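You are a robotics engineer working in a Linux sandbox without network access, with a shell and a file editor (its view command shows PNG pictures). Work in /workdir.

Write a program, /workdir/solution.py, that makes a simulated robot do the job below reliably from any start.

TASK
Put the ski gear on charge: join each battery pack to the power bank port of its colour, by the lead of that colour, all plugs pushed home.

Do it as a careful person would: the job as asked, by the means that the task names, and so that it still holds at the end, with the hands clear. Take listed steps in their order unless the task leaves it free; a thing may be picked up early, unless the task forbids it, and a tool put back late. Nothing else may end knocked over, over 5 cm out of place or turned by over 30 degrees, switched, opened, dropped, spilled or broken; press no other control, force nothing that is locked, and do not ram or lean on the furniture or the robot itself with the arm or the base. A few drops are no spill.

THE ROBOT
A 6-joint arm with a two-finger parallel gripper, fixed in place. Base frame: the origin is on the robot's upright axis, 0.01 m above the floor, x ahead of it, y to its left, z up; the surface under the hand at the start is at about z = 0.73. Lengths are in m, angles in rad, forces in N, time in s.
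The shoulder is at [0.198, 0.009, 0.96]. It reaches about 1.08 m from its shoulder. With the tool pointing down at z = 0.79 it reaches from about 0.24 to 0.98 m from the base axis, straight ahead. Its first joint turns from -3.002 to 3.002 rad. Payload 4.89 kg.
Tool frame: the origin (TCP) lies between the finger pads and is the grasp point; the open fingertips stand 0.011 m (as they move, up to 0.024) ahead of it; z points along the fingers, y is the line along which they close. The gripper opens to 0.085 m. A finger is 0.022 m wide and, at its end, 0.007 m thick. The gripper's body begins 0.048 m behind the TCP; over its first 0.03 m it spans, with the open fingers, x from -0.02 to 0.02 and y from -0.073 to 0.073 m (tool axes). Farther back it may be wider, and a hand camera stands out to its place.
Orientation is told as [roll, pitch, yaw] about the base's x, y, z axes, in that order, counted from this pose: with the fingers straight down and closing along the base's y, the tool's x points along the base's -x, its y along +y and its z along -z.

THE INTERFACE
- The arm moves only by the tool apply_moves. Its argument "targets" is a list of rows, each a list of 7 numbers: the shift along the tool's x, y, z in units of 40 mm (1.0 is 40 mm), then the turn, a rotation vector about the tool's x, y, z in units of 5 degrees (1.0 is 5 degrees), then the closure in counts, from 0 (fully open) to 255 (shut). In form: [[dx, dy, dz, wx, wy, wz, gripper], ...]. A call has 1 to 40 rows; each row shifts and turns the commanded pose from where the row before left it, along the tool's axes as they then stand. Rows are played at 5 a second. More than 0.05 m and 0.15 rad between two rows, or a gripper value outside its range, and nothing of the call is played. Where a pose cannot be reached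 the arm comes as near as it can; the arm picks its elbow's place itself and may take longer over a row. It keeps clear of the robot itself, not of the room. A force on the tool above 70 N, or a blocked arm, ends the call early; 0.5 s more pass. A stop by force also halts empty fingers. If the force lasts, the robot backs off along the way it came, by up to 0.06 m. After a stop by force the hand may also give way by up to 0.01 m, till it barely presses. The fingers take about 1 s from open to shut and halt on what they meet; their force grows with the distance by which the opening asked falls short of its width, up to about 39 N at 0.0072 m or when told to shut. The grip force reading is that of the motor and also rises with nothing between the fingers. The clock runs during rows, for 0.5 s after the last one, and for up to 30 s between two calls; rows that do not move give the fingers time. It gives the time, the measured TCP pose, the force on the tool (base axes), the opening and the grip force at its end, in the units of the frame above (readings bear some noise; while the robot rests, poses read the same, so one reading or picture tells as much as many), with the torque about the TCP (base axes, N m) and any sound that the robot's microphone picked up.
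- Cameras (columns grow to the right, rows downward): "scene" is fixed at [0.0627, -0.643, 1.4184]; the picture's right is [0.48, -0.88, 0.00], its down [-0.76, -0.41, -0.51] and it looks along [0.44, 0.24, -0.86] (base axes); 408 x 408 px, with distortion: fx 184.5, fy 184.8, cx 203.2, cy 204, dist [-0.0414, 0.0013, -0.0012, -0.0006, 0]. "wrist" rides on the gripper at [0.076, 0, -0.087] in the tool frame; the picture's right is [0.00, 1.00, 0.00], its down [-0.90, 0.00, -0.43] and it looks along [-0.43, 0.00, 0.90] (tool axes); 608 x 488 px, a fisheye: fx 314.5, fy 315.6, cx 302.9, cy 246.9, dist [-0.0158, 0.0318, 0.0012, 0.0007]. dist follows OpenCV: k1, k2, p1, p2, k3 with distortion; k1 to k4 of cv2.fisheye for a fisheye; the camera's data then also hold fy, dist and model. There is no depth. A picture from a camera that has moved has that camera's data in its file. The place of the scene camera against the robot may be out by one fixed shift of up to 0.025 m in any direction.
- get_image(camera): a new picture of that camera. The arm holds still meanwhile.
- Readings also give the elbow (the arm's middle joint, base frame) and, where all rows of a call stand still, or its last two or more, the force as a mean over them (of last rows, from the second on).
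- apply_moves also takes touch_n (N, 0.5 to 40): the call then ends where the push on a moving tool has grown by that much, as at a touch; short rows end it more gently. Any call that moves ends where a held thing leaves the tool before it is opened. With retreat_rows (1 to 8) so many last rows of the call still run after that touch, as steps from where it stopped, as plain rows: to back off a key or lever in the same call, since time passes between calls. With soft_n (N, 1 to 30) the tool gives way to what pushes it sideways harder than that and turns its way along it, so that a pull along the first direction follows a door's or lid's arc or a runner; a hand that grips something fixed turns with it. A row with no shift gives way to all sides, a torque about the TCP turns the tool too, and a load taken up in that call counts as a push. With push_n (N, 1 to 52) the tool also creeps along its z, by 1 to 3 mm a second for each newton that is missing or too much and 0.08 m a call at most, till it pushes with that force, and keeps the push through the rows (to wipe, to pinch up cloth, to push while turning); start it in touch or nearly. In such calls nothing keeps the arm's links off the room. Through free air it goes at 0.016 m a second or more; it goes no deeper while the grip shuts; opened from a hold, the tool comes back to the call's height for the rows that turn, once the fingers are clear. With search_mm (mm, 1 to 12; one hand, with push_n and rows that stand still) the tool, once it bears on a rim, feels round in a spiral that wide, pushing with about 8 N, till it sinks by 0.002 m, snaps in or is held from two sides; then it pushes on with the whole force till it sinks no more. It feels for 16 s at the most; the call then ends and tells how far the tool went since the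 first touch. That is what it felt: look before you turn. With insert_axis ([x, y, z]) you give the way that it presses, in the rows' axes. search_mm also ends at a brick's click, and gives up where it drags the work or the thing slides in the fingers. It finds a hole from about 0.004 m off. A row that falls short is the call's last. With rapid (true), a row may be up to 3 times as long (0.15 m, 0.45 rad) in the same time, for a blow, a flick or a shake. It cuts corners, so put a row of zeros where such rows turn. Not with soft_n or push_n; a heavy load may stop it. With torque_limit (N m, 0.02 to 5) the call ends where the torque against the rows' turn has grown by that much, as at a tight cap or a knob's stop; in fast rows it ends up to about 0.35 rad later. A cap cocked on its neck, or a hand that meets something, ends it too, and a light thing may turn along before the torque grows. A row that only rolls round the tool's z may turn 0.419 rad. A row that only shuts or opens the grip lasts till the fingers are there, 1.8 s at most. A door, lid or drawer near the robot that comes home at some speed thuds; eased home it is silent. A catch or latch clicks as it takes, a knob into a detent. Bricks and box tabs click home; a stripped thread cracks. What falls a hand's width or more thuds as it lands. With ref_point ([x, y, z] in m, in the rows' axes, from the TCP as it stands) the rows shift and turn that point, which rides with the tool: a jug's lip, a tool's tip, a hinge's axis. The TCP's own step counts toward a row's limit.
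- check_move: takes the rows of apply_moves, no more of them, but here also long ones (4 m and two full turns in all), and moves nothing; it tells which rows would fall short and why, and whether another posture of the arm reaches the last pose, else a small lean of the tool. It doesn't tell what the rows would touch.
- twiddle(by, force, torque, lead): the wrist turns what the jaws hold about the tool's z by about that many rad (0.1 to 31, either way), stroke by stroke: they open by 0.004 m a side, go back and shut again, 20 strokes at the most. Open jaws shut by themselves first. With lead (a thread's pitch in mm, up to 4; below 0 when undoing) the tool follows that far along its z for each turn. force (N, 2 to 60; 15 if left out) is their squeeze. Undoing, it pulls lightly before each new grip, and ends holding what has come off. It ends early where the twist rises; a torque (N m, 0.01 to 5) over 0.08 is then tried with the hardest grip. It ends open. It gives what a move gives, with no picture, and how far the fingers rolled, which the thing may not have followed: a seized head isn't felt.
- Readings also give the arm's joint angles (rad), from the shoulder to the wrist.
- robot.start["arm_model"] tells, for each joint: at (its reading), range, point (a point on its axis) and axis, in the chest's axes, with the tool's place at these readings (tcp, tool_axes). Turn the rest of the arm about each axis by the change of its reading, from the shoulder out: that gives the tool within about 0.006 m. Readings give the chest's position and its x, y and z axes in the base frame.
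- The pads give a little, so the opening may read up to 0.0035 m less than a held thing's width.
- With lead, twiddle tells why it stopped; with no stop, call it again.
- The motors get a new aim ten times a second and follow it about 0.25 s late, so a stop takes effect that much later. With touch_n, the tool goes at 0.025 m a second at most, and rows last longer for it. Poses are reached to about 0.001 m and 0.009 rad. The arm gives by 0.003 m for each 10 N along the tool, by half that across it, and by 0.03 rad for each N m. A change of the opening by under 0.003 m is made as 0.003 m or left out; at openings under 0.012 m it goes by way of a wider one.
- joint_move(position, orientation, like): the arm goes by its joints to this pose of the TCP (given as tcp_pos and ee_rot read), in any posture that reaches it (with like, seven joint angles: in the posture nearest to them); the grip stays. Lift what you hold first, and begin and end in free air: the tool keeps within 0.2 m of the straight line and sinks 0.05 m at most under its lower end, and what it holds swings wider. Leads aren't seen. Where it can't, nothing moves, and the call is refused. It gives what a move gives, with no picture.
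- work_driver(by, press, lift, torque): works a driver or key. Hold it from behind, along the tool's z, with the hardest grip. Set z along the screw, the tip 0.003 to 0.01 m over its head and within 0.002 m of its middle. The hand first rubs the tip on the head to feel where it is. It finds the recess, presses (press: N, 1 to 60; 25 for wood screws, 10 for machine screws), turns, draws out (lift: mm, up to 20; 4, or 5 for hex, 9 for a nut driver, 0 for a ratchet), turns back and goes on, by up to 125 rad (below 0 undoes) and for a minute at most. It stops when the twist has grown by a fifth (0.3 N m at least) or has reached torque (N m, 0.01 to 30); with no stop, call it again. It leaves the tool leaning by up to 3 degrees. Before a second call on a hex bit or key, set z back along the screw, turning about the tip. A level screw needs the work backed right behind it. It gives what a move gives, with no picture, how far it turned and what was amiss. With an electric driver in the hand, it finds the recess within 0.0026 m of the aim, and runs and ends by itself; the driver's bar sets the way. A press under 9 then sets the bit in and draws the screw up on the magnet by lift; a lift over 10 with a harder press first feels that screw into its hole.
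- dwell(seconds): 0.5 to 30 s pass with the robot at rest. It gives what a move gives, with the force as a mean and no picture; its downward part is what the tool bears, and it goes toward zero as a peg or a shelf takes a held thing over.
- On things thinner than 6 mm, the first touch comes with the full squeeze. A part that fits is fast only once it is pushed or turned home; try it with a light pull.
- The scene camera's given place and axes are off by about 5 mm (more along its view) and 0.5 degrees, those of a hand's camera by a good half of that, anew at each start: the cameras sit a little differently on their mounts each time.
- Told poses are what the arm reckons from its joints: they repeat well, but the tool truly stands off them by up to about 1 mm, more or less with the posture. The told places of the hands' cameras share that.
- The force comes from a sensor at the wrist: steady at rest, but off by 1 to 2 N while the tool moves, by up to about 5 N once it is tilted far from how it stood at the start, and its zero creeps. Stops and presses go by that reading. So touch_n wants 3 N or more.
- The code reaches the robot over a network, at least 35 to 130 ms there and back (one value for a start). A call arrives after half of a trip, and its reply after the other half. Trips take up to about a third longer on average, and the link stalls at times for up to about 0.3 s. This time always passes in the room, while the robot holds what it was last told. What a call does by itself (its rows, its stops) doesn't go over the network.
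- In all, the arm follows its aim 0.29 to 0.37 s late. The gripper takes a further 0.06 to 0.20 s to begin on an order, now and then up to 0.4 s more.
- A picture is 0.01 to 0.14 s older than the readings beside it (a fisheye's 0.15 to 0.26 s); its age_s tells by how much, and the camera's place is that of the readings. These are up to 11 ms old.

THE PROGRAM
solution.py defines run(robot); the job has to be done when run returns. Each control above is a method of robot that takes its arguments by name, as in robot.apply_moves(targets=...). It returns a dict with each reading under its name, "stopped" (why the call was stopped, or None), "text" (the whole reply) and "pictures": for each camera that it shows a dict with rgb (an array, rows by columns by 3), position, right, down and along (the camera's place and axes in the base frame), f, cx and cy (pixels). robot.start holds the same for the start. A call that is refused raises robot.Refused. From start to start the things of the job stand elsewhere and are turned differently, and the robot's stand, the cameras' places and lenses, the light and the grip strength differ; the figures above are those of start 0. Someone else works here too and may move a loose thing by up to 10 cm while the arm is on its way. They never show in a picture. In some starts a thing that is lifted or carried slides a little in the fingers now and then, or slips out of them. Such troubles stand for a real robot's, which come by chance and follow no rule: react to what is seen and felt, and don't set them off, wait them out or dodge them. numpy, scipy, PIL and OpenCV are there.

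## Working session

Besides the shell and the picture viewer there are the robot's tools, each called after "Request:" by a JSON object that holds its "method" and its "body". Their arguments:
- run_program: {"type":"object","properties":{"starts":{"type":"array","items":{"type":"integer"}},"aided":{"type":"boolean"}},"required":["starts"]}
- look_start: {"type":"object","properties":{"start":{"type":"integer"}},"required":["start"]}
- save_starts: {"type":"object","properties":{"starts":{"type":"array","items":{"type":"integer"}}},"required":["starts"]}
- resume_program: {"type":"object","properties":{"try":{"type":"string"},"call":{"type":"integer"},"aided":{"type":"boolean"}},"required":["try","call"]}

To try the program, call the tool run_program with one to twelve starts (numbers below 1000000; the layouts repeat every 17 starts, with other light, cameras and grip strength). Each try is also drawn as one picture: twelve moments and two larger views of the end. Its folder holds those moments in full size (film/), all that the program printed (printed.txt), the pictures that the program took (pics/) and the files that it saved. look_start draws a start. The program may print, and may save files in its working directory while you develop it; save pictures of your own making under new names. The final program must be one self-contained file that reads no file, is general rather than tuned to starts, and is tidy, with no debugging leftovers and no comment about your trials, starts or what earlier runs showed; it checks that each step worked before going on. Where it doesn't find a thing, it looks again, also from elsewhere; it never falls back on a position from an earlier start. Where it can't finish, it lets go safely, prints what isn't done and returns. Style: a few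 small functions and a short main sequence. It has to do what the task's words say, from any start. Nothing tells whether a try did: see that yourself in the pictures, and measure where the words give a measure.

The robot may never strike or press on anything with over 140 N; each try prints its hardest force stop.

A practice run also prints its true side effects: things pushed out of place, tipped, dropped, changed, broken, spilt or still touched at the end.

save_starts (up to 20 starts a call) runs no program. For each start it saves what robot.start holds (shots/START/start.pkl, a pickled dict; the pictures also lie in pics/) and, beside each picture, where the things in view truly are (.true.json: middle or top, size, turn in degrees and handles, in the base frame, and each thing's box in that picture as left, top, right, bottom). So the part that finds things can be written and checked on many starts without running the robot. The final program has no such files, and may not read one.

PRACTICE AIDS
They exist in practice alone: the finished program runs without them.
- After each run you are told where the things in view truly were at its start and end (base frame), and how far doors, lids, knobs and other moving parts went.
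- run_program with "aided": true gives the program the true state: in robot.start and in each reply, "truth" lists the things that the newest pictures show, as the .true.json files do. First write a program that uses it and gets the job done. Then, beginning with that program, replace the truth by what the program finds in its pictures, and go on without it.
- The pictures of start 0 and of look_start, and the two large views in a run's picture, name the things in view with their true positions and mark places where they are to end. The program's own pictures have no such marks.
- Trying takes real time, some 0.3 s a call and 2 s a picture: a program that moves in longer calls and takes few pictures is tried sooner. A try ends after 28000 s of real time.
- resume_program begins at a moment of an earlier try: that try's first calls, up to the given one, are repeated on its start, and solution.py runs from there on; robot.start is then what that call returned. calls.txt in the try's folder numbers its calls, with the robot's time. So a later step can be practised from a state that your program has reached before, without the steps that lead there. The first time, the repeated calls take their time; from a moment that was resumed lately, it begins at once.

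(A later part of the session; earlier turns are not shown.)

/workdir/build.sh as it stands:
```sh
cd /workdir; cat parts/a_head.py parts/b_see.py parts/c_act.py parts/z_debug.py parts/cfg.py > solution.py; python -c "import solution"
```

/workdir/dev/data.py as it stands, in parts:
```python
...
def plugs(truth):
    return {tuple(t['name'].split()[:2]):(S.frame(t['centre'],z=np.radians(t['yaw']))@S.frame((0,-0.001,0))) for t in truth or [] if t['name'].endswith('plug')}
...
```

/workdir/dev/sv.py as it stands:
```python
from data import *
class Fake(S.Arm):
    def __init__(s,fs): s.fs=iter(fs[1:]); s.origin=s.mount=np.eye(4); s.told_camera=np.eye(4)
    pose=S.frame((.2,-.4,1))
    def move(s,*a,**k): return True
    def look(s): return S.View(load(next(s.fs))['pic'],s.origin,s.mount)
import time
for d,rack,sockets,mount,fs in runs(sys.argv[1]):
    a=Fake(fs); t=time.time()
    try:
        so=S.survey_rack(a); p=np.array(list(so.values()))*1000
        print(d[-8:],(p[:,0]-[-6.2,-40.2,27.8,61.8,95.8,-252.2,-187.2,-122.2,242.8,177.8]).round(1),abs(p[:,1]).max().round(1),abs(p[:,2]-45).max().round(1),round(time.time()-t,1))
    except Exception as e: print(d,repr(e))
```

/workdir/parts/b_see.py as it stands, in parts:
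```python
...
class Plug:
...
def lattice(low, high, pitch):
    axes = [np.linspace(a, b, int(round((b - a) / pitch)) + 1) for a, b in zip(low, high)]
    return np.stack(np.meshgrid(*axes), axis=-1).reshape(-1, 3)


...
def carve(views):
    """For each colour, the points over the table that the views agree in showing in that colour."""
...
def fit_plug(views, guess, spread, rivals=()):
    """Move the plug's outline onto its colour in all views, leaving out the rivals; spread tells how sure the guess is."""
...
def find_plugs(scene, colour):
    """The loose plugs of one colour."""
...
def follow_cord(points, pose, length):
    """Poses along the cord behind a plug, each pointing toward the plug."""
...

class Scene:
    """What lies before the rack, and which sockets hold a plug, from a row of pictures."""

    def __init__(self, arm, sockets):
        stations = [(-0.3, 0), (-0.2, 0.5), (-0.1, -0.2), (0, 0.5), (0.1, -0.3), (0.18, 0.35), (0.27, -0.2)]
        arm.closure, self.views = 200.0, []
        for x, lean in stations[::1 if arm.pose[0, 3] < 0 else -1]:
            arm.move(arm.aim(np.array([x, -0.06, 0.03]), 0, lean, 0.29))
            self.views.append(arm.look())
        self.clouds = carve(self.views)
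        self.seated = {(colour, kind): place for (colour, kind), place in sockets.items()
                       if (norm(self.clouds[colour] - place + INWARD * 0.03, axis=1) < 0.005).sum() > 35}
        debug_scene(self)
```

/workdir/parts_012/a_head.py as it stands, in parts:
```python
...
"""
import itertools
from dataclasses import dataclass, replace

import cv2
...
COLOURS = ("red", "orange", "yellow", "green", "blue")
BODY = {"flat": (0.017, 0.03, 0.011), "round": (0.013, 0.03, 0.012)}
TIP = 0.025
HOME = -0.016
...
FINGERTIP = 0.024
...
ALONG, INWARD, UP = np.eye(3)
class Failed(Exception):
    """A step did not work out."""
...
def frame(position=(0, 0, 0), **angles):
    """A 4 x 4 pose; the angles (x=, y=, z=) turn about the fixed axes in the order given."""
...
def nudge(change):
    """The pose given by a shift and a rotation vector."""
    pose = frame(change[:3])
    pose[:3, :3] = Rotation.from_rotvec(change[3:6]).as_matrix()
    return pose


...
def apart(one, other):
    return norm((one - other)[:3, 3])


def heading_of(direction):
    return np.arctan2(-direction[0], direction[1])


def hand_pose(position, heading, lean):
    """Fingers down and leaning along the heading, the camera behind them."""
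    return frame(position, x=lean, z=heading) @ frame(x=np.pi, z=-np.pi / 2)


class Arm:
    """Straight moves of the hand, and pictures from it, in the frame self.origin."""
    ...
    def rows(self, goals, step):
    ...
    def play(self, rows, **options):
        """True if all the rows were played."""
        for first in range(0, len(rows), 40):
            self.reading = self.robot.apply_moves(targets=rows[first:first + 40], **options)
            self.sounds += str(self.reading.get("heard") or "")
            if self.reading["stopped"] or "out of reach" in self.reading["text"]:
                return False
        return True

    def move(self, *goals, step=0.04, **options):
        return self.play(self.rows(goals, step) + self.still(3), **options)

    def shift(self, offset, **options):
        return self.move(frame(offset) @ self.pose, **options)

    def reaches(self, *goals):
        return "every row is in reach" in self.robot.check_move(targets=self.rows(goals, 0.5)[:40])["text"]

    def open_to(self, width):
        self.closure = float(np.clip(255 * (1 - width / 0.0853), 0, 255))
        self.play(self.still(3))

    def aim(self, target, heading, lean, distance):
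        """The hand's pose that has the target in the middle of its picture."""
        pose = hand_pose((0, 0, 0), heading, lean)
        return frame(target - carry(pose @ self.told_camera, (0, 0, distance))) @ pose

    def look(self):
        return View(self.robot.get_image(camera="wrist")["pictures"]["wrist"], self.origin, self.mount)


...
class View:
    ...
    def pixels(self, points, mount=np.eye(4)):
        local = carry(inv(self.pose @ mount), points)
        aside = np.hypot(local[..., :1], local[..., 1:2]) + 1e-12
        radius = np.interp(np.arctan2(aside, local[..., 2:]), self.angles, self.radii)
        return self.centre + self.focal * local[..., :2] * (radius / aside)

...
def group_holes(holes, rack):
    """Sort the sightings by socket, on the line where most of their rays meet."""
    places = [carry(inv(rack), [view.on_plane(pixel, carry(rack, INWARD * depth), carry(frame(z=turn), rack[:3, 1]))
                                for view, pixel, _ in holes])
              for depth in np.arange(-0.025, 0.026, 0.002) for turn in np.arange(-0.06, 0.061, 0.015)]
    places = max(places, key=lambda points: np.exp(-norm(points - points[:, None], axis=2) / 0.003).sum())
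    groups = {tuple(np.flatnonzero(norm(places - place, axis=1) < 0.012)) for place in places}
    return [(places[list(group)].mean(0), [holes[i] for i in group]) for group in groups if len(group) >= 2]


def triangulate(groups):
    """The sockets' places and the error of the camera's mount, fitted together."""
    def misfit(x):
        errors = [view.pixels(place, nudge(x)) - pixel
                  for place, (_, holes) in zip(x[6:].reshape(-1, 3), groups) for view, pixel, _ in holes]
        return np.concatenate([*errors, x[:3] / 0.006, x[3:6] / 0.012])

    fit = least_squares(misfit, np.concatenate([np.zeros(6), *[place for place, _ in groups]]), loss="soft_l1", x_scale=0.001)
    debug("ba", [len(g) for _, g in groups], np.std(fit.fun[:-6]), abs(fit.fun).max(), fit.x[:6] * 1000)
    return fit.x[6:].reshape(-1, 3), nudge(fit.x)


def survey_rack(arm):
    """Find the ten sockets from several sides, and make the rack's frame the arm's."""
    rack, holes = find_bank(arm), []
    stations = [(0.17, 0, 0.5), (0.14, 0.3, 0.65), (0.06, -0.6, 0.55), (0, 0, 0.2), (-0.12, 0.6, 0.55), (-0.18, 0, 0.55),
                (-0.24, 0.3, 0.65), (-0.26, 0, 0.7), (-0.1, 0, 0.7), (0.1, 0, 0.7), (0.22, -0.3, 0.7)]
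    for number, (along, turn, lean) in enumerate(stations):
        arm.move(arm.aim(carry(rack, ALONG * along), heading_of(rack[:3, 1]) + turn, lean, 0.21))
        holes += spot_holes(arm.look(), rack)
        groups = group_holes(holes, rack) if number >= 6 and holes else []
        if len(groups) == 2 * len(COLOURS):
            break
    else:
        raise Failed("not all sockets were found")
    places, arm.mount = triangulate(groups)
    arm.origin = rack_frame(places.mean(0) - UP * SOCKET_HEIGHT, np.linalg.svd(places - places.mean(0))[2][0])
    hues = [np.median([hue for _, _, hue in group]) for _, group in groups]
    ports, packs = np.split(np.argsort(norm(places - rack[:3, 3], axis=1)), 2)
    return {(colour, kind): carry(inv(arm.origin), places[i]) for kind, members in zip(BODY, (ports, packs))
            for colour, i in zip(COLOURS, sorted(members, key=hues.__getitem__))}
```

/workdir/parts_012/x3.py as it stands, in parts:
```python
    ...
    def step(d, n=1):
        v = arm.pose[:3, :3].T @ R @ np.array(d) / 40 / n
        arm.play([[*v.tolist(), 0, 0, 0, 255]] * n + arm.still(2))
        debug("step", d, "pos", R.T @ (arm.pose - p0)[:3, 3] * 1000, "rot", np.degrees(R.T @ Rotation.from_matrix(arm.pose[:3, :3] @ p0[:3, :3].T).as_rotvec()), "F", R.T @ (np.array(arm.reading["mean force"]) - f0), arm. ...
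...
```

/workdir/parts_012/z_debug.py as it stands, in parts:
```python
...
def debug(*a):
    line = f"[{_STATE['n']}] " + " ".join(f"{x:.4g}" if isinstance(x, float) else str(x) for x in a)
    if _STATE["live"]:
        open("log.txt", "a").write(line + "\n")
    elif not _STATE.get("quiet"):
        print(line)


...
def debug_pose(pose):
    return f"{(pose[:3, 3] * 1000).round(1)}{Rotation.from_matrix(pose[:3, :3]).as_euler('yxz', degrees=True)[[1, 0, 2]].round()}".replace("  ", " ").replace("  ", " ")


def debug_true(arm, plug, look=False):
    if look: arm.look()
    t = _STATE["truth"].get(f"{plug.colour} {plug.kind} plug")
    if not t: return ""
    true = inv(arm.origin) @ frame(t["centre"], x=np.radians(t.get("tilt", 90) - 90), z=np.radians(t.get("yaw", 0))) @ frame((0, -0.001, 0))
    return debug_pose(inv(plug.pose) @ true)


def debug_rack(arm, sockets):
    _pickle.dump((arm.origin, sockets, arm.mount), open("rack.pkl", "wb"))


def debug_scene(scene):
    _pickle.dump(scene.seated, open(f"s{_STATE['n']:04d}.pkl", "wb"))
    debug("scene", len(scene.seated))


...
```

```bash
cd /workdir/runs && grep -h -B2 -A0 "down .* True" 013*/log.txt | sed 's/apply_moves//; s/stopped in row/SR/g; s/  */ /g' | cut -c1-175 | grep -v '^--' | head -32; echo; grep -h -B4 "pinched" 013*t12/log.txt | sed 's/apply_moves//; s/stopped in row/SR/g; s/  */ /g' | cut -c1-175 | head -12; grep -h pinched 013*/log.txt | awk '{print $3, $NF}' | tr '\n' ';'
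```

```text
[128] hover 0.0338 [-1.92 -9.11 -0.57]
[129] | 14 {'touch_n': 4} t 285.2 [0.5143, -0.3376, 0.7602] F [0.3, -0.3, 0.8] w 0.0238 0 SR 13: the force on the tool changed by as much as was asked; the commanded po
[129] down [-0.17 0.61 -4.66] True [-0.22 0.36 0.8 ]
[152] | 15 {'touch_n': 4} t 333.2 [0.3736, -0.3592, 0.7617] F [0.6, 0.2, 0.0] w 0.0227 0.1
[153] | 10 {'touch_n': 4} t 335.6 [0.3755, -0.3626, 0.7562] F [0.3, 0.6, 0.0] w 0.0227 0 SR 9: the force on the tool changed by as much as was asked; the commanded pos
[153] down [-0.27 0.65 0.59] True [-0.43 -0.51 0. ]
[177] | 14 {'touch_n': 4} t 395.9 [0.6209, -0.5296, 0.7769] F [-1.0, 1.5, 0.3] w 0.0269 0.1
[178] | 8 {'touch_n': 4} t 397.6 [0.6215, -0.5301, 0.7754] F [-1.5, 1.2, 0.3] w 0.0269 0 SR 5: the force on the tool changed by as much as was asked; the commanded pos
[178] down [-0.16 0.23 -2.91] True [ 1.6 -1.06 0.3 ]
[533] | 15 {'touch_n': 4} t 1028 [0.3227, -0.5306, 0.7787] F [-2.0, 0.1, 2.2] w 0.0228 0.3
[534] | 9 {'touch_n': 4} t 1030 [0.323, -0.5308, 0.7784] F [-1.8, 0.3, 0.1] w 0.0228 0.1 SR 4: the force on the tool changed by as much as was asked; the commanded pos
[534] down [ 0.23 0.06 -5.5 ] True [ 1.82 -0.14 0.1 ]
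[67] | 14 {'touch_n': 4} t 138.5 [0.4688, -0.4768, 0.7647] F [0.3, -0.9, 0.2] w 0.0269 0.1
[68] | 9 {'touch_n': 4} t 140.7 [0.4696, -0.4792, 0.7599] F [0.3, -1.1, 0.1] w 0.0269 0 SR 8: the force on the tool changed by as much as was asked; the commanded pos
[68] down [-0.36 -0.06 -0.02] True [-0.07 1.14 0.1 ]
[160] | 14 {'touch_n': 4} t 346.4 [0.4957, -0.4018, 0.7641] F [1.1, -1.0, -0.2] w 0.0227 0.1
[161] | 8 {'touch_n': 4} t 347.9 [0.4967, -0.403, 0.7631] F [0.9, -0.4, 0.1] w 0.0227 0 SR 5: the force on the tool changed by as much as was asked; the commanded pos
[161] down [-0.82 0.71 -3.07] True [-0.8 0.57 0.1 ]
[537] | 14 {'touch_n': 4} t 956 [0.5135, -0.3859, 0.7647] F [1.5, -1.3, 0.4] w 0.0227 0.1
[538] | 9 {'touch_n': 4} t 958.1 [0.5133, -0.3869, 0.7605] F [1.6, -1.4, 0.4] w 0.0227 0 SR 7: the force on the tool changed by as much as was asked; the commanded pos
[538] down [ 0.18 0.13 -1.11] True [-1.28 1.7 0.4 ]
[258] | 15 {'touch_n': 4} t 576 [0.406, -0.6912, 0.7741] F [-0.7, -0.8, -1.4] w 0.0273 0
[259] | 9 {'touch_n': 4} t 578.3 [0.4057, -0.6939, 0.7698] F [-0.6, -0.5, -0.8] w 0.0273 0 SR 8: the force on the tool changed by as much as was asked; the commanded pos
[259] down [-0.3 -0.14 -0.49] True [ 0.49 0.61 -0.8 ]
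[143] | 15 {'touch_n': 4} t 303.9 [0.1173, -0.6471, 0.7781] F [-0.5, -2.3, 3.5] w 0.0267 0
[144] | 10 {'touch_n': 4} t 305.3 [0.1171, -0.6473, 0.7766] F [0.1, -1.4, 2.1] w 0.0267 0.1 SR 4: the force on the tool changed by as much as was asked; the commanded pos
[144] down [-1.01 -0.15 -4.74] True [-0.37 1.35 2.1 ]
[302] | 14 {'touch_n': 4} t 595 [0.1245, -0.5603, 0.7716] F [-2.5, 0.0, 0.1] w 0.0268 0
[303] | 8 {'touch_n': 4} t 597 [0.124, -0.5611, 0.7673] F [-2.3, 0.1, 0.3] w 0.0268 0.2 SR 7: the force on the tool changed by as much as was asked; the commanded pos
[303] down [ 0.43 -0.56 -0.46] True [2.26 0.45 0.3 ]

[176] | 15 {'touch_n': 4} t 382.9 [0.3204, -0.6007, 0.7789] F [0.1, 0.6, 0.5] w 0.0141 0.1
[177] | 16 {'touch_n': 3} t 385.2 [0.3206, -0.6007, 0.7742] F [0.6, 0.5, 0.7] w 0.0141 0.1 SR 9: the force on the tool changed by as much as was asked; the commanded pos
[178] | 4 t 386.7 [0.3203, -0.6008, 0.7754] F [0.0, 0.1, 0.3] w 0.0141 0.1
[179] | 3 t 388.2 [0.3203, -0.6008, 0.7754] F [0.1, 0.2, 0.3] w 0 31.7
[179] pinched 0 [ 135.14 -181.62 29.07]
--
[199] | 14 {'touch_n': 4} t 428.9 [0.3194, -0.6004, 0.7782] F [0.2, 0.3, 0.7] w 0.0141 0.1
[200] | 16 {'touch_n': 3} t 430.8 [0.3193, -0.6001, 0.7743] F [-0.2, 0.0, 0.9] w 0.0141 0.2 SR 7: the force on the tool changed by as much as was asked; the commanded pos
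[201] | 4 t 432.3 [0.3194, -0.6003, 0.7753] F [0.1, 0.4, 0.2] w 0.0141 0
[202] | 3 t 433.8 [0.3194, -0.6003, 0.7753] F [-0.1, 0.6, 0.5] w 0 31.1
[202] pinched 0 [ 136.06 -182.09 28.97]
--
0.0025 26.65];0.002 25.62];0.0021 27.07];0.0027 26.97];0.0024 27.17];0.0027 27.07];0.0021 27.07];0.0024 26.97];0.0027 27.27];0.0027 27.07];0.0027 27.07];0.0012 27.97];0.0015 27.27];0 29.07];0 28.97];0 29.07];0 28.57];0.0027 25.17];0.0027 25.37];0.0027 25.52];0.0023 25.52];0.0027 24.82];0.0027 25.32];0.0021 28.62];0.0028 26.16];0.0028 25.96];0.0025 30.78];0.0025 26.38];0.0027 26.58];0.0027 26.68];0.0027 26.48];0.002 26.58];0.002 26.68];0.0027 25.68];0.0027 25.68];0.0027 25.58];
```

```bash
cd /workdir && cp -r parts parts_013 && python - <<'E'
import re
p='parts/a_head.py'; s=open(p).read()
s=s.replace("import itertools\n","import itertools\nfrom collections import Counter\n")
s=s.replace("""    return [(places[list(group)].mean(0), [holes[i] for i in group]) for group in groups if len(group) >= 2]
""","""    return [(places[list(group)].mean(0), [holes[i] for i in group]) for group in groups if len(group) >= 2]
""")
old=s[s.index("def triangulate"):s.index("def survey_rack")]
new='''def triangulate(groups, rack):
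    """The sockets' places, near one level line, and the error of the camera's mount, fitted together."""
    def misfit(x):
        places = x[6:].reshape(-1, 3)
        errors = [view.pixels(place, nudge(x)) - pixel
                  for place, (_, holes) in zip(carry(rack, places), groups) for view, pixel, _ in holes]
        along, inward, up = places.T
        off_line = np.append(inward - np.polyval(np.polyfit(along, inward, 1), along), up - up.mean())
        return np.concatenate([*errors, off_line / 0.0005, x[:3] / 0.006, x[3:6] / 0.012])

    fit = least_squares(misfit, np.concatenate([np.zeros(6), *[place for place, _ in groups]]), loss="soft_l1", x_scale=0.001)
    debug("ba", [len(g) for _, g in groups], np.std(fit.fun[:-26]), abs(fit.fun).max(), fit.x[:6] * 1000)
    return carry(rack, fit.x[6:].reshape(-1, 3)), nudge(fit.x)


'''
s=s.replace(old,new).replace("triangulate(groups)\n","triangulate(groups, rack)\n")
open(p,'w').write(s)
E
cd dev; echo before; python sv.py '013*' | grep -v '\] ba'; cd ..; sh build.sh; cd dev; echo after; python sv.py '013*'
```

```text
before
3_start0 [ 0.3  0.3  0.2  0.2  0.2  0.1  0.2  0.3  0.4 -0.1] 1.1 0.8 5.1
3_start1 [ 0.3  0.2  0.2 -0.2  0.1  1.   0.1  0.1 -0.   0.2] 1.4 1.2 5.5
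_start10 [0.2 0.1 0.2 0.2 0.3 0.4 0.2 0.1 0.2 0.2] 0.5 0.4 6.6
_start11 [ 0.2  0.1  0.2  0.1  0.3  1.   0.1  0.   0.3 -0.2] 0.6 1.1 4.7
_start12 [ 0.4  0.3  0.2  0.2  0.1 -0.1  0.1  0.3  0.4  0. ] 0.5 0.5 5.2
_start13 [-0.1 -0.1  0.1  0.1  0.1  1.9 -0.1 -0.1 -0.   0.3] 2.7 2.5 6.0
_start14 [ 0.4  0.3  0.3  0.2 -0.  -0.1  0.4  0.4  0.1 -0. ] 0.7 0.5 4.6
_start15 [ 0.5  0.5  0.5  0.5  0.6 -2.4  0.3  0.5  0.7  0.3] 2.8 2.4 4.6
3_start4 [ 0.   0.2  0.  -0.   0.2  1.2  0.2  0.1 -0.1  0.3] 1.6 0.8 4.4
3_start5 [0.4 0.3 0.2 0.2 0.  0.2 0.2 0.2 0.1 0.1] 0.3 0.2 4.7
after
[0] ba [2, 6, 3, 6, 2, 7, 2, 7, 3, 6] 0.1545 1.371 [-0.38 -0.63  8.22 -2.03 -3.6  -0.72]
3_start0 [0.2 0.2 0.2 0.1 0.2 0.3 0.3 0.2 0.2 0.1] 0.1 0.1 1.1
[0] ba [2, 3, 6, 5, 3, 7, 6, 2, 6, 2] 0.3791 2.43 [-1.07  0.9   1.28  4.78 -0.73 -0.48]
3_start1 [ 0.4  0.3  0.3 -0.   0.2 -0.1  0.1  0.2  0.3  0.2] 0.2 0.3 0.9
[0] ba [6, 2, 4, 2, 7, 6, 4, 6, 4, 6] 0.1376 0.505 [-0.25 -2.07  0.49 -0.76  0.01 -1.72]
_start10 [0.2 0.1 0.2 0.3 0.3 0.1 0.3 0.2 0.1 0.3] 0.1 0.1 1.1
[0] ba [2, 2, 6, 2, 7, 6, 6, 3, 6, 3] 0.1407 0.4373 [-2.5   0.22  2.62 -3.14 -1.13  1.71]
_start11 [0.3 0.2 0.3 0.2 0.4 0.1 0.1 0.1 0.2 0.2] 0.1 0.1 1.0
[0] ba [2, 7, 2, 6, 4, 7, 3, 6, 6, 2] 0.16 0.5558 [-1.39 -0.84  0.36 -6.67 -1.53 -0.36]
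_start12 [0.4 0.3 0.2 0.2 0.1 0.1 0.2 0.3 0.2 0.2] 0.1 0.0 1.0
[0] ba [2, 6, 7, 2, 2, 7, 6, 4, 6, 4] 0.1556 1.245 [ 0.33  3.47  7.47 -5.02 -1.5  -0.83]
_start13 [ 0.2  0.1  0.3  0.4  0.4 -0.4  0.   0.1  0.4  0.5] 0.1 0.1 1.1
[0] ba [6, 4, 7, 6, 6, 3, 2, 6, 2, 4] 0.1964 1.413 [ 1.12 -0.44  0.29 -2.46  3.48  0.63]
_start14 [ 0.3  0.2  0.2  0.1 -0.   0.3  0.4  0.3  0.   0.1] 0.1 0.2 1.0
[0] ba [2, 2, 2, 6, 6, 7, 4, 5, 6, 3] 0.2277 0.5953 [-0.46  1.1  -0.62  0.44  1.19  4.93]
_start15 [ 0.2  0.2  0.2  0.2  0.3 -0.   0.1  0.2  0.3  0.2] 0.1 0.1 0.9
[0] ba [2, 5, 3, 6, 7, 2, 4, 7, 6, 2] 0.1452 1.157 [ 3.25 -2.99 -6.94 -1.14 -0.49 -6.81]
3_start4 [0.1 0.3 0.1 0.1 0.3 0.2 0.3 0.2 0.2 0.2] 0.1 0.1 1.1
[0] ba [2, 2, 3, 7, 2, 5, 6, 3, 7, 6] 0.09627 0.4124 [ 1.6  -2.07  2.16  1.74 -4.95  1.93]
3_start5 [0.4 0.3 0.2 0.2 0.  0.2 0.3 0.3 0.1 0.1] 0.1 0.0 0.9
```

```bash
cd /workdir && python - <<'E'
p='parts/b_see.py'; s=open(p).read()
old=s[s.index("class Scene:"):]
new='''def trace_plug(scene, colour, kind):
    """A guess at a hidden plug: where the cord from its lead's other end goes out of sight."""
    for (other, _), socket in scene.seated.items():
        if other == colour:
            for end in follow_cord(scene.clouds[colour], frame(socket + INWARD * HOME), 0.3)[-1:]:
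                return Plug(colour, kind, end @ frame(-INWARD * 0.018, z=np.pi), misfit=1.0)
    raise Failed("the plug was not found")


class Scene:
    """What lies before the rack, and which sockets hold a plug, from a row of pictures."""

    def __init__(self, arm, sockets, aside=0.0):
        stations = [(-0.3, 0), (-0.2, 0.5), (-0.1, -0.2), (0, 0.5), (0.1, -0.3), (0.18, 0.35), (0.27, -0.2)]
        arm.closure, self.views = 200.0, []
        for x, lean in stations[::1 if arm.pose[0, 3] < 0 else -1]:
            arm.move(arm.aim(np.array([x + aside, -0.06, 0.03]), 4 * aside, lean, 0.29))
            self.views.append(arm.look())
        self.clouds = carve(self.views)
        self.seated = {(colour, kind): place for (colour, kind), place in sockets.items()
                       if (norm(self.clouds[colour] - place + INWARD * 0.03, axis=1) < 0.005).sum() > 8}
        self.plugs = {(colour, plug.kind): plug for colour in COLOURS for plug in find_plugs(self, colour)}
        debug_scene(self)
'''
s=s.replace(old,new); open(p,'w').write(s)
E
cat > parts/c_act.py <<'E'


# ---- Room for the hand

def plug_grip(lean):
    """The hand's pose on a plug, with the fingertips just clear of the table."""
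    sin, cos = np.sin(lean), np.cos(lean)
    return hand_pose((0, 0.001 - FINGERTIP * sin, FINGERTIP * cos + 0.011 * sin - 0.0059), 0, lean)


GRIPS = [plug_grip(lean) for lean in (0.45, 0.58, 0.7)]
CORD_GRIP = hand_pose((0, -0.002, FINGERTIP - 0.002), 0, 0.1)
HOLDS = (("flat", 0), ("round", 0), ("round", np.pi / 4), ("round", np.pi / 2))
PARKED = np.array([0, -0.165, 0.006])
FREE = 70


def within(points, low, high):
    return np.all((points > low) & (points < high), axis=-1)


def level(pose):
    """The pose without its roll or a slight pitch, and not under the table."""
    x, y, z = pose[:3, 3]
    return frame((x, y, max(z, 0.0055)), x=np.arcsin(pose[2, 1]) * (abs(pose[2, 1]) > 0.05), z=heading_of(pose[:3, 1]))


def backed(hand, distance):
    return hand @ frame(-UP * distance)


def obstacles(scene, colour, pose, size, without=None):
    """The points of the leads, but for those of one colour in a box, and the points of all that does not give way."""
    alike = {"yellow", "orange"} if colour in ("yellow", "orange") else {colour}
    loose = np.vstack([cloud[~(within(carry(inv(pose), cloud), -size / 2, size / 2) & (other in alike))]
                       for other, cloud in scene.clouds.items() if other != without])
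    loose = loose[loose[:, 1] + 0.5 * loose[:, 2] < -0.015]
    stiff = [lattice((-0.3, 0, 0), (0.3, 0, 0.1), 0.005), lattice((-0.3, -0.008, 0), (0.3, -0.008, 0.015), 0.005)]
    for socket in scene.seated.values():
        stiff += [socket + lattice((-0.008, -0.04, -0.006), (0.008, 0, 0.006), 0.004),
                  loose[norm(loose - socket + INWARD * 0.04, axis=1) < 0.03]]
    return loose, np.vstack(stiff)


def crowding(hand, opening, loose, stiff):
    """How much is in the way of a hand that comes down along its fingers."""
    def count(points, boxes):
        local = carry(inv(hand), points)
        local[:, 1] = abs(local[:, 1]) - opening / 2
        return sum(within(local, low, high).sum() for low, high in boxes)

    mouth = [((-0.012, -1, -1), (0.012, 0.007, 0.04)), ((-0.026, -1, -1), (0, -0.005, 0.04))]
    rest = [((-0.014, -1, -1), (0.014, 0.016, 0.02)), ((-0.02, -1, -1), (0.02, 0.045, -0.017)), ((0, -1, -1), (0.1, 0.025, -0.065))]
    return count(loose, mouth) + 5 * count(stiff, mouth + rest)


def plug_crowding(scene, plug):
    """How hard it is to grip a plug where it lies."""
    others = obstacles(scene, plug.colour, plug.pose, np.add(BODY[plug.kind], (0.009, 0.022, 0.022)))
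    awkward = plug.pose[1, 1] < -0.55 or plug.misfit >= 1
    return crowding(level(plug.pose) @ GRIPS[0], BODY[plug.kind][0] + 0.01, *others) + 1000 * awkward


def free_place(scene, plug, along):
    """A place in the parking row with room round it and within the reach of the plug's lead, and how bad it is."""
    loose, stiff = obstacles(scene, plug.colour, plug.pose @ frame(-INWARD * 0.06), np.array([0.026, 0.17, 0.03]), plug.colour)
    ends = [place - INWARD * 0.04 for (colour, _), place in scene.seated.items() if colour == plug.colour]
    for other in scene.plugs.values():
        if other.colour == plug.colour and other is not plug:
            loose = np.vstack([loose, carry(other.pose, lattice((-0.008, -0.03, -0.006), (0.008, 0.02, 0.006), 0.002))])

    def cost(place):
        strain = sum(max(norm(place - INWARD * 0.045 - end) - 0.23, 0) for end in ends)
        return crowding(frame(place) @ GRIPS[0], 0.04, loose, stiff) + 10000 * strain + 2000 * norm(place - wish)

    wish = PARKED + ALONG * np.clip(along, -0.24, 0.24)
    place = min(wish + lattice((-0.08, -0.02, 0), (0.08, 0.04, 0), 0.01), key=cost)
    return frame(place), cost(place)


def pinches(scene, plug, place):
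    """Pairs of hand poses that draw a plug toward a place by its cord, first those that disturb the least."""
    raised = np.vstack([cloud[cloud[:, 2] > 0.016] for cloud in scene.clouds.values()])
    raised, options = cKDTree(raised[:, :2]), []
    for number, pose in list(enumerate(follow_cord(scene.clouds[plug.colour], plug.pose, 0.15)))[3:]:
        goal = place @ frame(-INWARD * (0.023 + 0.005 * number))
        others = obstacles(scene, plug.colour, pose, np.array([0.012, 0.06, 0.024]))
        if pose[1, 1] < -0.55:
            pose, goal = pose @ frame(z=np.pi), goal @ frame(z=np.copysign(np.pi / 2, pose[0, 1]))
        swept = raised.query_ball_point(np.linspace(pose[:2, 3], goal[:2, 3], 12)[3:], 0.015, return_length=True).max()
        options.append((crowding(pose @ CORD_GRIP, 0.014, *others) + 3 * swept + 2 * number, pose @ CORD_GRIP, goal @ CORD_GRIP))
    debug("cord", [int(option[0]) for option in options])
    return [option[1:] for option in sorted(options, key=lambda option: option[0])]


# ---- Handling

def come_over(arm, hand, opening):
    arm.closure = 255 * (1 - opening / 0.0853)
    if not arm.move(frame(UP * 0.03) @ backed(hand, 0.09), backed(hand, 0.06)):
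        raise Failed("the hand cannot get there")


def relax(arm, idle):
    """Give way till the hand neither pushes nor pulls."""
    for _ in range(3):
        load = arm.force - idle
        if norm(load) > 2:
            arm.shift(load * (0.00012, 0.00027, 0.00018) - UP * load[1] * 0.00003, step=0.004)


def grip_at(arm, hand):
    """Feel down along the fingers, take the weight off them and shut them."""
    idle = arm.force
    arm.move(backed(hand, 0.004), step=0.005, touch_n=5)
    debug("down", (inv(hand) @ arm.pose)[:3, 3] * 1000, bool(arm.reading["stopped"]), arm.force)
    if apart(hand, arm.pose) > 0.008:
        raise Failed("something is under the fingers")
    arm.move(hand, step=0.002)
    debug("bottom", (inv(hand) @ arm.pose)[:3, 3] * 1000, arm.force - idle)
    relax(arm, idle)
    arm.open_to(0)
    if arm.reading["gripper_width"] < 0.0006:
        raise Failed("the fingers shut on nothing")


def let_go(arm):
    """Open and lift; where a cord has caught on a finger, go down again and give it slack."""
    arm.open_to(max(arm.reading["gripper_width"], 0.006) + 0.007)
    for _ in range(4):
        low = arm.pose
        if low[2, 3] > 0.15:
            return
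        if arm.move(backed(low, 0.03), frame(UP * 0.05) @ backed(low, 0.06), step=0.005, touch_n=6) or not arm.reading["stopped"]:
            return
        pull = arm.force * (1, 1, 0) + INWARD
        debug("FAILED snag", arm.force)
        arm.move(frame(UP * 0.003) @ low, step=0.005, touch_n=12)
        arm.shift(0.02 * pull / norm(pull), step=0.005, touch_n=6)


def pick_plug(arm, plug, grip):
    """Look once more from close by, and grip the plug by its sides."""
    come_over(arm, level(plug.pose) @ grip, BODY[plug.kind][0] + 0.01)
    again = fit_plug([arm.look()], plug, (0.002, 0.002, 0.0005, 0.02, 0.02, 0.1))
    debug("hover", again.misfit, (inv(plug.pose) @ again.pose)[:3, 3] * 1000)
    if again.misfit > max(0.3, plug.misfit + 0.15):
        raise Failed("the plug is no longer there")
    moved = apart(again.pose, plug.pose) > 0.0025 or abs(again.pose[:3, 1] @ plug.pose[:3, 0]) > 0.06
    grip_at(arm, level(again.pose if moved else plug.pose) @ grip)
    debug("grip", arm.reading["gripper_width"], plug.kind)


def lay_down(arm, hand):
    if arm.reading["gripper_width"] > 0.002:
        arm.move(backed(hand, max(arm.pose[2, 3] - hand[2, 3], 0.02)), backed(hand, 0.002), step=0.005, touch_n=5)


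def move_plug(arm, plug, place):
    pick_plug(arm, plug, GRIPS[0])
    arm.move(backed(arm.pose, 0.025), step=0.005, touch_n=8)
    lay_down(arm, place @ GRIPS[0])


def draw_plug(arm, scene, plug, place):
    """Take a hemmed-in plug by its cord and draw it to a place: over loose leads, but under joined ones."""
    for hand, goal in pinches(scene, plug, place)[:8]:
        if arm.reaches(backed(hand, 0.12), hand, goal):
            break
    else:
        raise Failed("the cord cannot be reached")
    come_over(arm, hand, 0.014)
    grip_at(arm, frame(-UP * 0.002) @ hand)
    debug("pinched", arm.reading["gripper_width"], arm.pose[:3, 3] * 1000)
    lift = frame(UP * (0.007 if scene.seated else 0.035))
    if not arm.move(lift @ arm.pose, lift @ goal, frame(UP * 0.035) @ goal, frame(UP * 0.006) @ goal, step=0.005, touch_n=5):
        back = (hand - arm.pose)[:3, 3] * (1, 1, 0)
        arm.shift(back * 0.02 / max(norm(back), 0.02), step=0.005, touch_n=5)


def check_held(arm, plug, grip):
    """The plug's pose in the hand. Only its front half shows against a clear ground."""
    view, width, meant = arm.look(), arm.reading["gripper_width"], arm.pose @ inv(grip)
    view.unhidden[:], view.coloured[:] = True, False
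    view.unhidden[:int(view.pixels(meant[:3, 3])[1])] = False
    ways = [fit_plug([view], Plug(plug.colour, kind, meant, roll), (0.002, 0, 0.003, 0, 0, 0)) for kind, roll in HOLDS
            if kind == plug.kind and abs(BODY[kind][0] * np.cos(roll) + BODY[kind][2] * np.sin(roll) - width) < 0.0008]
    if not ways:
        raise Failed("the plug is not in the fingers")
    seen = min(ways, key=lambda way: way.misfit)
    x, _, z = (inv(meant) @ seen.pose)[:3, 3]
    debug("held", seen.misfit, debug_pose(inv(meant) @ seen.pose), "true", debug_true(arm, seen))
    if seen.misfit > 0.25 or abs(z) > 0.003:
        raise Failed("the plug sits askew")
    return inv(grip) @ frame((x, 0, z - np.clip(z, -0.0004, 0.0004)))


def push_home(arm):
    """Push in short steps, giving way sideways, till the plug goes no deeper. True if it has snapped in."""
    heard, idle, friction, touched = len(arm.sounds), arm.force, 0, arm.pose[1, 3]
    debug_start = touched
    for _ in range(16):
        x, y, z = arm.force - idle
        debug("   push", (arm.pose[1, 3] - debug_start) * 1000, arm.force - idle, arm.sounds[heard:])
        if "snap" not in arm.sounds[heard:]:
            touched, friction = arm.pose[1, 3] if friction < 3 else touched, -y
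        on_rim = friction > 21 and arm.pose[1, 3] - touched < 0.0013
        if on_rim or -y > min(max(friction + 8, 20), 36):
            break
        arm.play(arm.rows([frame((x * 0.00012, 0.002, z * 0.0002 - 0.0001)) @ arm.pose], 0.0011))
    relax(arm, idle)
    return "snap" in arm.sounds[heard:]


def insert(arm, plug, grip, socket):
    """Bring the held plug over the other cords to its socket and push it home, trying a little aside if it is not taken."""
    def bring(*poses):
        if not arm.move(*poses, step=0.005, touch_n=10):
            raise Failed("the plug did not get to its socket")

    def hand(*offset):
        return frame(socket - INWARD * TIP + offset) @ inv(held)

    before = frame((socket[0] - 0.05 * np.sign(socket[0]) * (plug.kind == "round"), -0.1, 0.06), x=-0.25) @ GRIPS[0]
    bring(backed(arm.pose, 0.06), before)
    for aside, rise in ((0, 0.0003), (0, 0.0016), (0, -0.001), (0.0015, 0.0003), (-0.0015, 0.0003)):
        held = check_held(arm, plug, grip)
        bring(hand(0, -0.025, 0.022), hand(0, -0.007, 0.02), hand(aside, -0.005, rise))
        arm.move(hand(aside, -0.002, rise), step=0.005)
        debug("before", debug_true(arm, Plug(plug.colour, plug.kind, frame(socket - INWARD * TIP)), True), arm.force)
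        if push_home(arm):
            debug("after", debug_true(arm, Plug(plug.colour, plug.kind, frame(socket + INWARD * HOME)), True), arm.force)
            return True
        arm.move(hand(0, -0.008, rise), step=0.003)
        bring(hand(0, -0.012, 0.022), before)
    raise Failed("the plug did not go in")


def grip_for(arm, socket):
    """The hand leans more for a socket at the edge of its reach."""
    return next((grip for grip in GRIPS if arm.reaches(frame(socket + UP * 0.02) @ grip)), GRIPS[-1])


def plug_in(arm, plug, socket, spare, roll):
    """A plug that cannot go in is laid on the spare place, and tipped by the roll if it stands on its side."""
    grip = grip_for(arm, socket)
    debug("lean", [i for i, g in enumerate(GRIPS) if g is grip])
    pick_plug(arm, plug, grip)
    try:
        return insert(arm, plug, grip, socket)
    except Failed:
        if plug.kind == "flat" and abs(arm.reading["gripper_width"] - BODY["flat"][2]) < 0.0008:
            spare = spare @ frame(UP * 0.014, y=roll)
        lay_down(arm, spare @ grip)
        raise


def press_again(arm, kind, socket):
    """Push on a plug that sits in its socket but may not be home."""
    hand = frame(socket + INWARD * (HOME - 0.003)) @ grip_for(arm, socket)
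    come_over(arm, hand, BODY[kind][0] + 0.009)
    grip_at(arm, hand)
    if arm.reading["gripper_width"] < 0.01:
        raise Failed("no plug is in the socket")
    push_home(arm)
    return True


# ---- The job

def attempt(step, arm, *arguments):
    """Do a step and let go. Gives what the step gave, or None if it failed."""
    try:
        return step(arm, *arguments)
    except Failed as failure:
        debug("FAILED", failure)
        return None
    finally:
        let_go(arm)


def moves_to_lanes(scene, lanes):
    """(cost, plug, place) for each plug that is not in its lane. A lead's plugs must not pass each other."""
    for plug in scene.plugs.values():
        side = 1 if plug.kind == "round" else -1
        along = lanes[plug.colour] + 0.023 * side
        if apart(plug.pose, frame(PARKED + ALONG * along)) > 0.025 or plug.pose[1, 1] < 0.8:
            place, cost = free_place(scene, plug, along)
            passes = any(side * (place - other.pose)[0, 3] < 0.02 for other in scene.plugs.values()
                         if other.colour == plug.colour and other is not plug)
            yield 1.5 * cost + plug_crowding(scene, plug) + 1000 * passes, plug, place


def lay_out(arm, sockets):
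    """Lay the leads side by side, farther from the rack than the joined ones will reach."""
    order = sorted(COLOURS, key=lambda colour: max(sockets[colour, kind][0] for kind in BODY))
    lanes, tries = dict(zip(order, np.linspace(-0.21, 0.19, len(order)))), Counter()
    for _ in range(10):
        scene, moved = Scene(arm, sockets), {}
        moves = sorted(moves_to_lanes(scene, lanes), key=lambda move: move[0] + 150 * tries[move[1].colour, move[1].kind])
        debug("astray", len(scene.plugs), [(plug.colour[0] + plug.kind[0], int(cost)) for cost, plug, _ in moves])
        for cost, plug, place in moves:
            easy = cost < FREE and plug.colour not in moved and all(apart(place, other) > 0.035 for other in moved.values())
            if tries[plug.colour, plug.kind] < 3 and (easy or not moved):
                debug("shift", plug.colour, plug.kind, debug_pose(plug.pose), "to", place[:2, 3] * 1000, "crowd", plug_crowding(scene, plug))
                if plug_crowding(scene, plug) > FREE:
                    attempt(draw_plug, arm, scene, plug, place)
                else:
                    attempt(move_plug, arm, plug, place)
                moved[plug.colour] = place
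                tries[plug.colour, plug.kind] += 1
        if not moved:
            return


def advance(arm, scene, end, socket, tries):
    """Do the next thing that one end of a lead needs. True if it is home then."""
    if end in scene.seated:
        debug("FAILED repress", end[0][0] + end[1][0])
        return press_again(arm, end[1], socket)
    if end not in scene.plugs and tries % 3 == 0:
        raise Failed("the plug was not found")
    plug = scene.plugs.get(end) or trace_plug(scene, *end)
    spare, _ = free_place(scene, plug, plug.pose[0, 3])
    debug("==", plug.colour, plug.kind, plug.misfit, debug_pose(plug.pose), "crowd", plug_crowding(scene, plug), "true", debug_true(arm, plug))
    if plug_crowding(scene, plug) > FREE * (1 + 1.5 * (tries % 3)) or not arm.reaches(level(plug.pose) @ GRIPS[0]):
        debug("shift", plug.colour, plug.kind, debug_pose(plug.pose), "to", spare[:2, 3] * 1000, "crowd", plug_crowding(scene, plug))
        return draw_plug(arm, scene, plug, spare)
    return plug_in(arm, plug, socket, spare, 0.8 * (-1) ** tries)


def join_all(arm, sockets):
    """Work from the outer packs inward, so that no joined lead lies over a waiting one. Gives the ends left loose."""
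    packs = {colour: sockets[colour, "round"][0] for colour in COLOURS}
    ends = sorted(sockets, key=lambda end: (packs[end[0]] > 0, -abs(packs[end[0]]), -sockets[end][0]))
    tries, pushed, aside = Counter(), set(), 0
    while True:
        scene = Scene(arm, sockets, aside)
        pushed = set() if "pop" in arm.sounds else pushed - set(scene.plugs)
        arm.sounds = ""
        loose = [end for end in ends if end not in pushed or end not in scene.seated]
        end = min(loose, key=lambda end: tries[end] // 3, default=None)
        if end is None or tries[end] >= 9 or sum(tries.values()) >= CFG["cycles"]:
            return loose
        aside = 0.035 * (-1) ** tries[end]
        if attempt(advance, arm, scene, end, sockets[end], tries[end]):
            pushed, aside = pushed | {end}, 0
        tries[end] += 1


def run(robot):
    arm = Arm(robot)
    try:
        sockets = survey_rack(arm)
    except Failed as failure:
        print(f"Not done: no lead is plugged in, since {failure}.")
        return
    debug_rack(arm, sockets)
    lay_out(arm, sockets)
    loose = join_all(arm, sockets)
    for colour, kind in loose:
        print(f"Not done: the {colour} lead's {kind} plug is not home.")
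    if not loose:
        print("All ten plugs are home.")
E
cat > parts/cfg.py <<'E'


CFG = {"cycles": 20}
E
sed -i '/^LEAN = /d' parts/a_head.py; grep -n LEAN parts/*; sh build.sh; grep -h "|check" runs/013*/log.txt | head -3; grep -h -o "HEARD.*" runs/*/log.txt | sort | uniq -c
```

```text
      2 HEARD pop, thud
```

```bash
cd /workdir && python - <<'E'
p='parts/c_act.py'; s=open(p).read()
def sub(a,b):
    global s
    assert s.count(a)==1,(s.count(a),a); s=s.replace(a,b)
old=s[s.index("def push_home"):s.index("def insert")]
sub(old,'''def push_home(arm, most, most_at_rim):
    """Push in short steps, giving way sideways, till the plug goes no deeper. True if it has gone in at all."""
    idle, friction, touched, arm.sounds = arm.force, 0, 0, arm.sounds.replace("snap", "")
    debug_start = arm.pose[1, 3]
    for _ in range(16):
        x, y, z = arm.force - idle
        debug("   push", (arm.pose[1, 3] - debug_start) * 1000, arm.force - idle, arm.sounds)
        if "snap" not in arm.sounds:
            touched, friction = arm.pose[1, 3] if friction < 3 else touched, -y
        entered = "snap" in arm.sounds or arm.pose[1, 3] - touched > 0.0013
        if -y > (np.clip(friction + 8, 20, most) if entered else most_at_rim):
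            break
        arm.play(arm.rows([frame((x * 0.00012, 0.002, z * 0.0002 - 0.0001)) @ arm.pose], 0.0011))
    relax(arm, idle)
    return entered


''')
sub('''        if push_home(arm):
            debug("after", debug_true(arm, Plug(plug.colour, plug.kind, frame(socket + INWARD * HOME)), True), arm.force)
            return True
''','''        if push_home(arm, CFG["most"], 21):
            debug("after", debug_true(arm, Plug(plug.colour, plug.kind, frame(socket + INWARD * HOME)), True), arm.force)
            return "snap" in arm.sounds
''')
sub('''"""Bring the held plug over the other cords to its socket and push it home, trying a little aside if it is not taken."""''',
    '''"""Bring the held plug over the other cords into its socket, trying a little aside if need be. True if it snaps in."""''')
old=s[s.index("def press_again"):s.index("# ---- The job")]
sub(old,'''def press_again(arm, socket):
    """With the fingers round its cord, push on the back of a plug that is in its socket but may not be home."""
    beside = frame(socket + INWARD * (HOME - 0.004)) @ grip_for(arm, socket)
    come_over(arm, beside, 0.026)
    if not arm.move(beside, frame((0, -0.031, -0.003)) @ beside, step=0.005, touch_n=6):
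        raise Failed("the fingers cannot get behind the plug")
    arm.open_to(0.0055)
    push_home(arm, 46, 46)
    arm.shift(-INWARD * 0.002)
    arm.open_to(0.02)
    return arm.move(beside, step=0.005, touch_n=6) or "snap" in arm.sounds


''')
sub("press_again(arm, end[1], socket)","press_again(arm, socket)")
open(p,'w').write(s)
E
cat > parts/cfg.py <<'E'


CFG = {"cycles": 20, "most": 36}
if _os.getcwd().endswith("start4"): CFG["most"] = 9
E
sh build.sh
```

```text
(no output)
```

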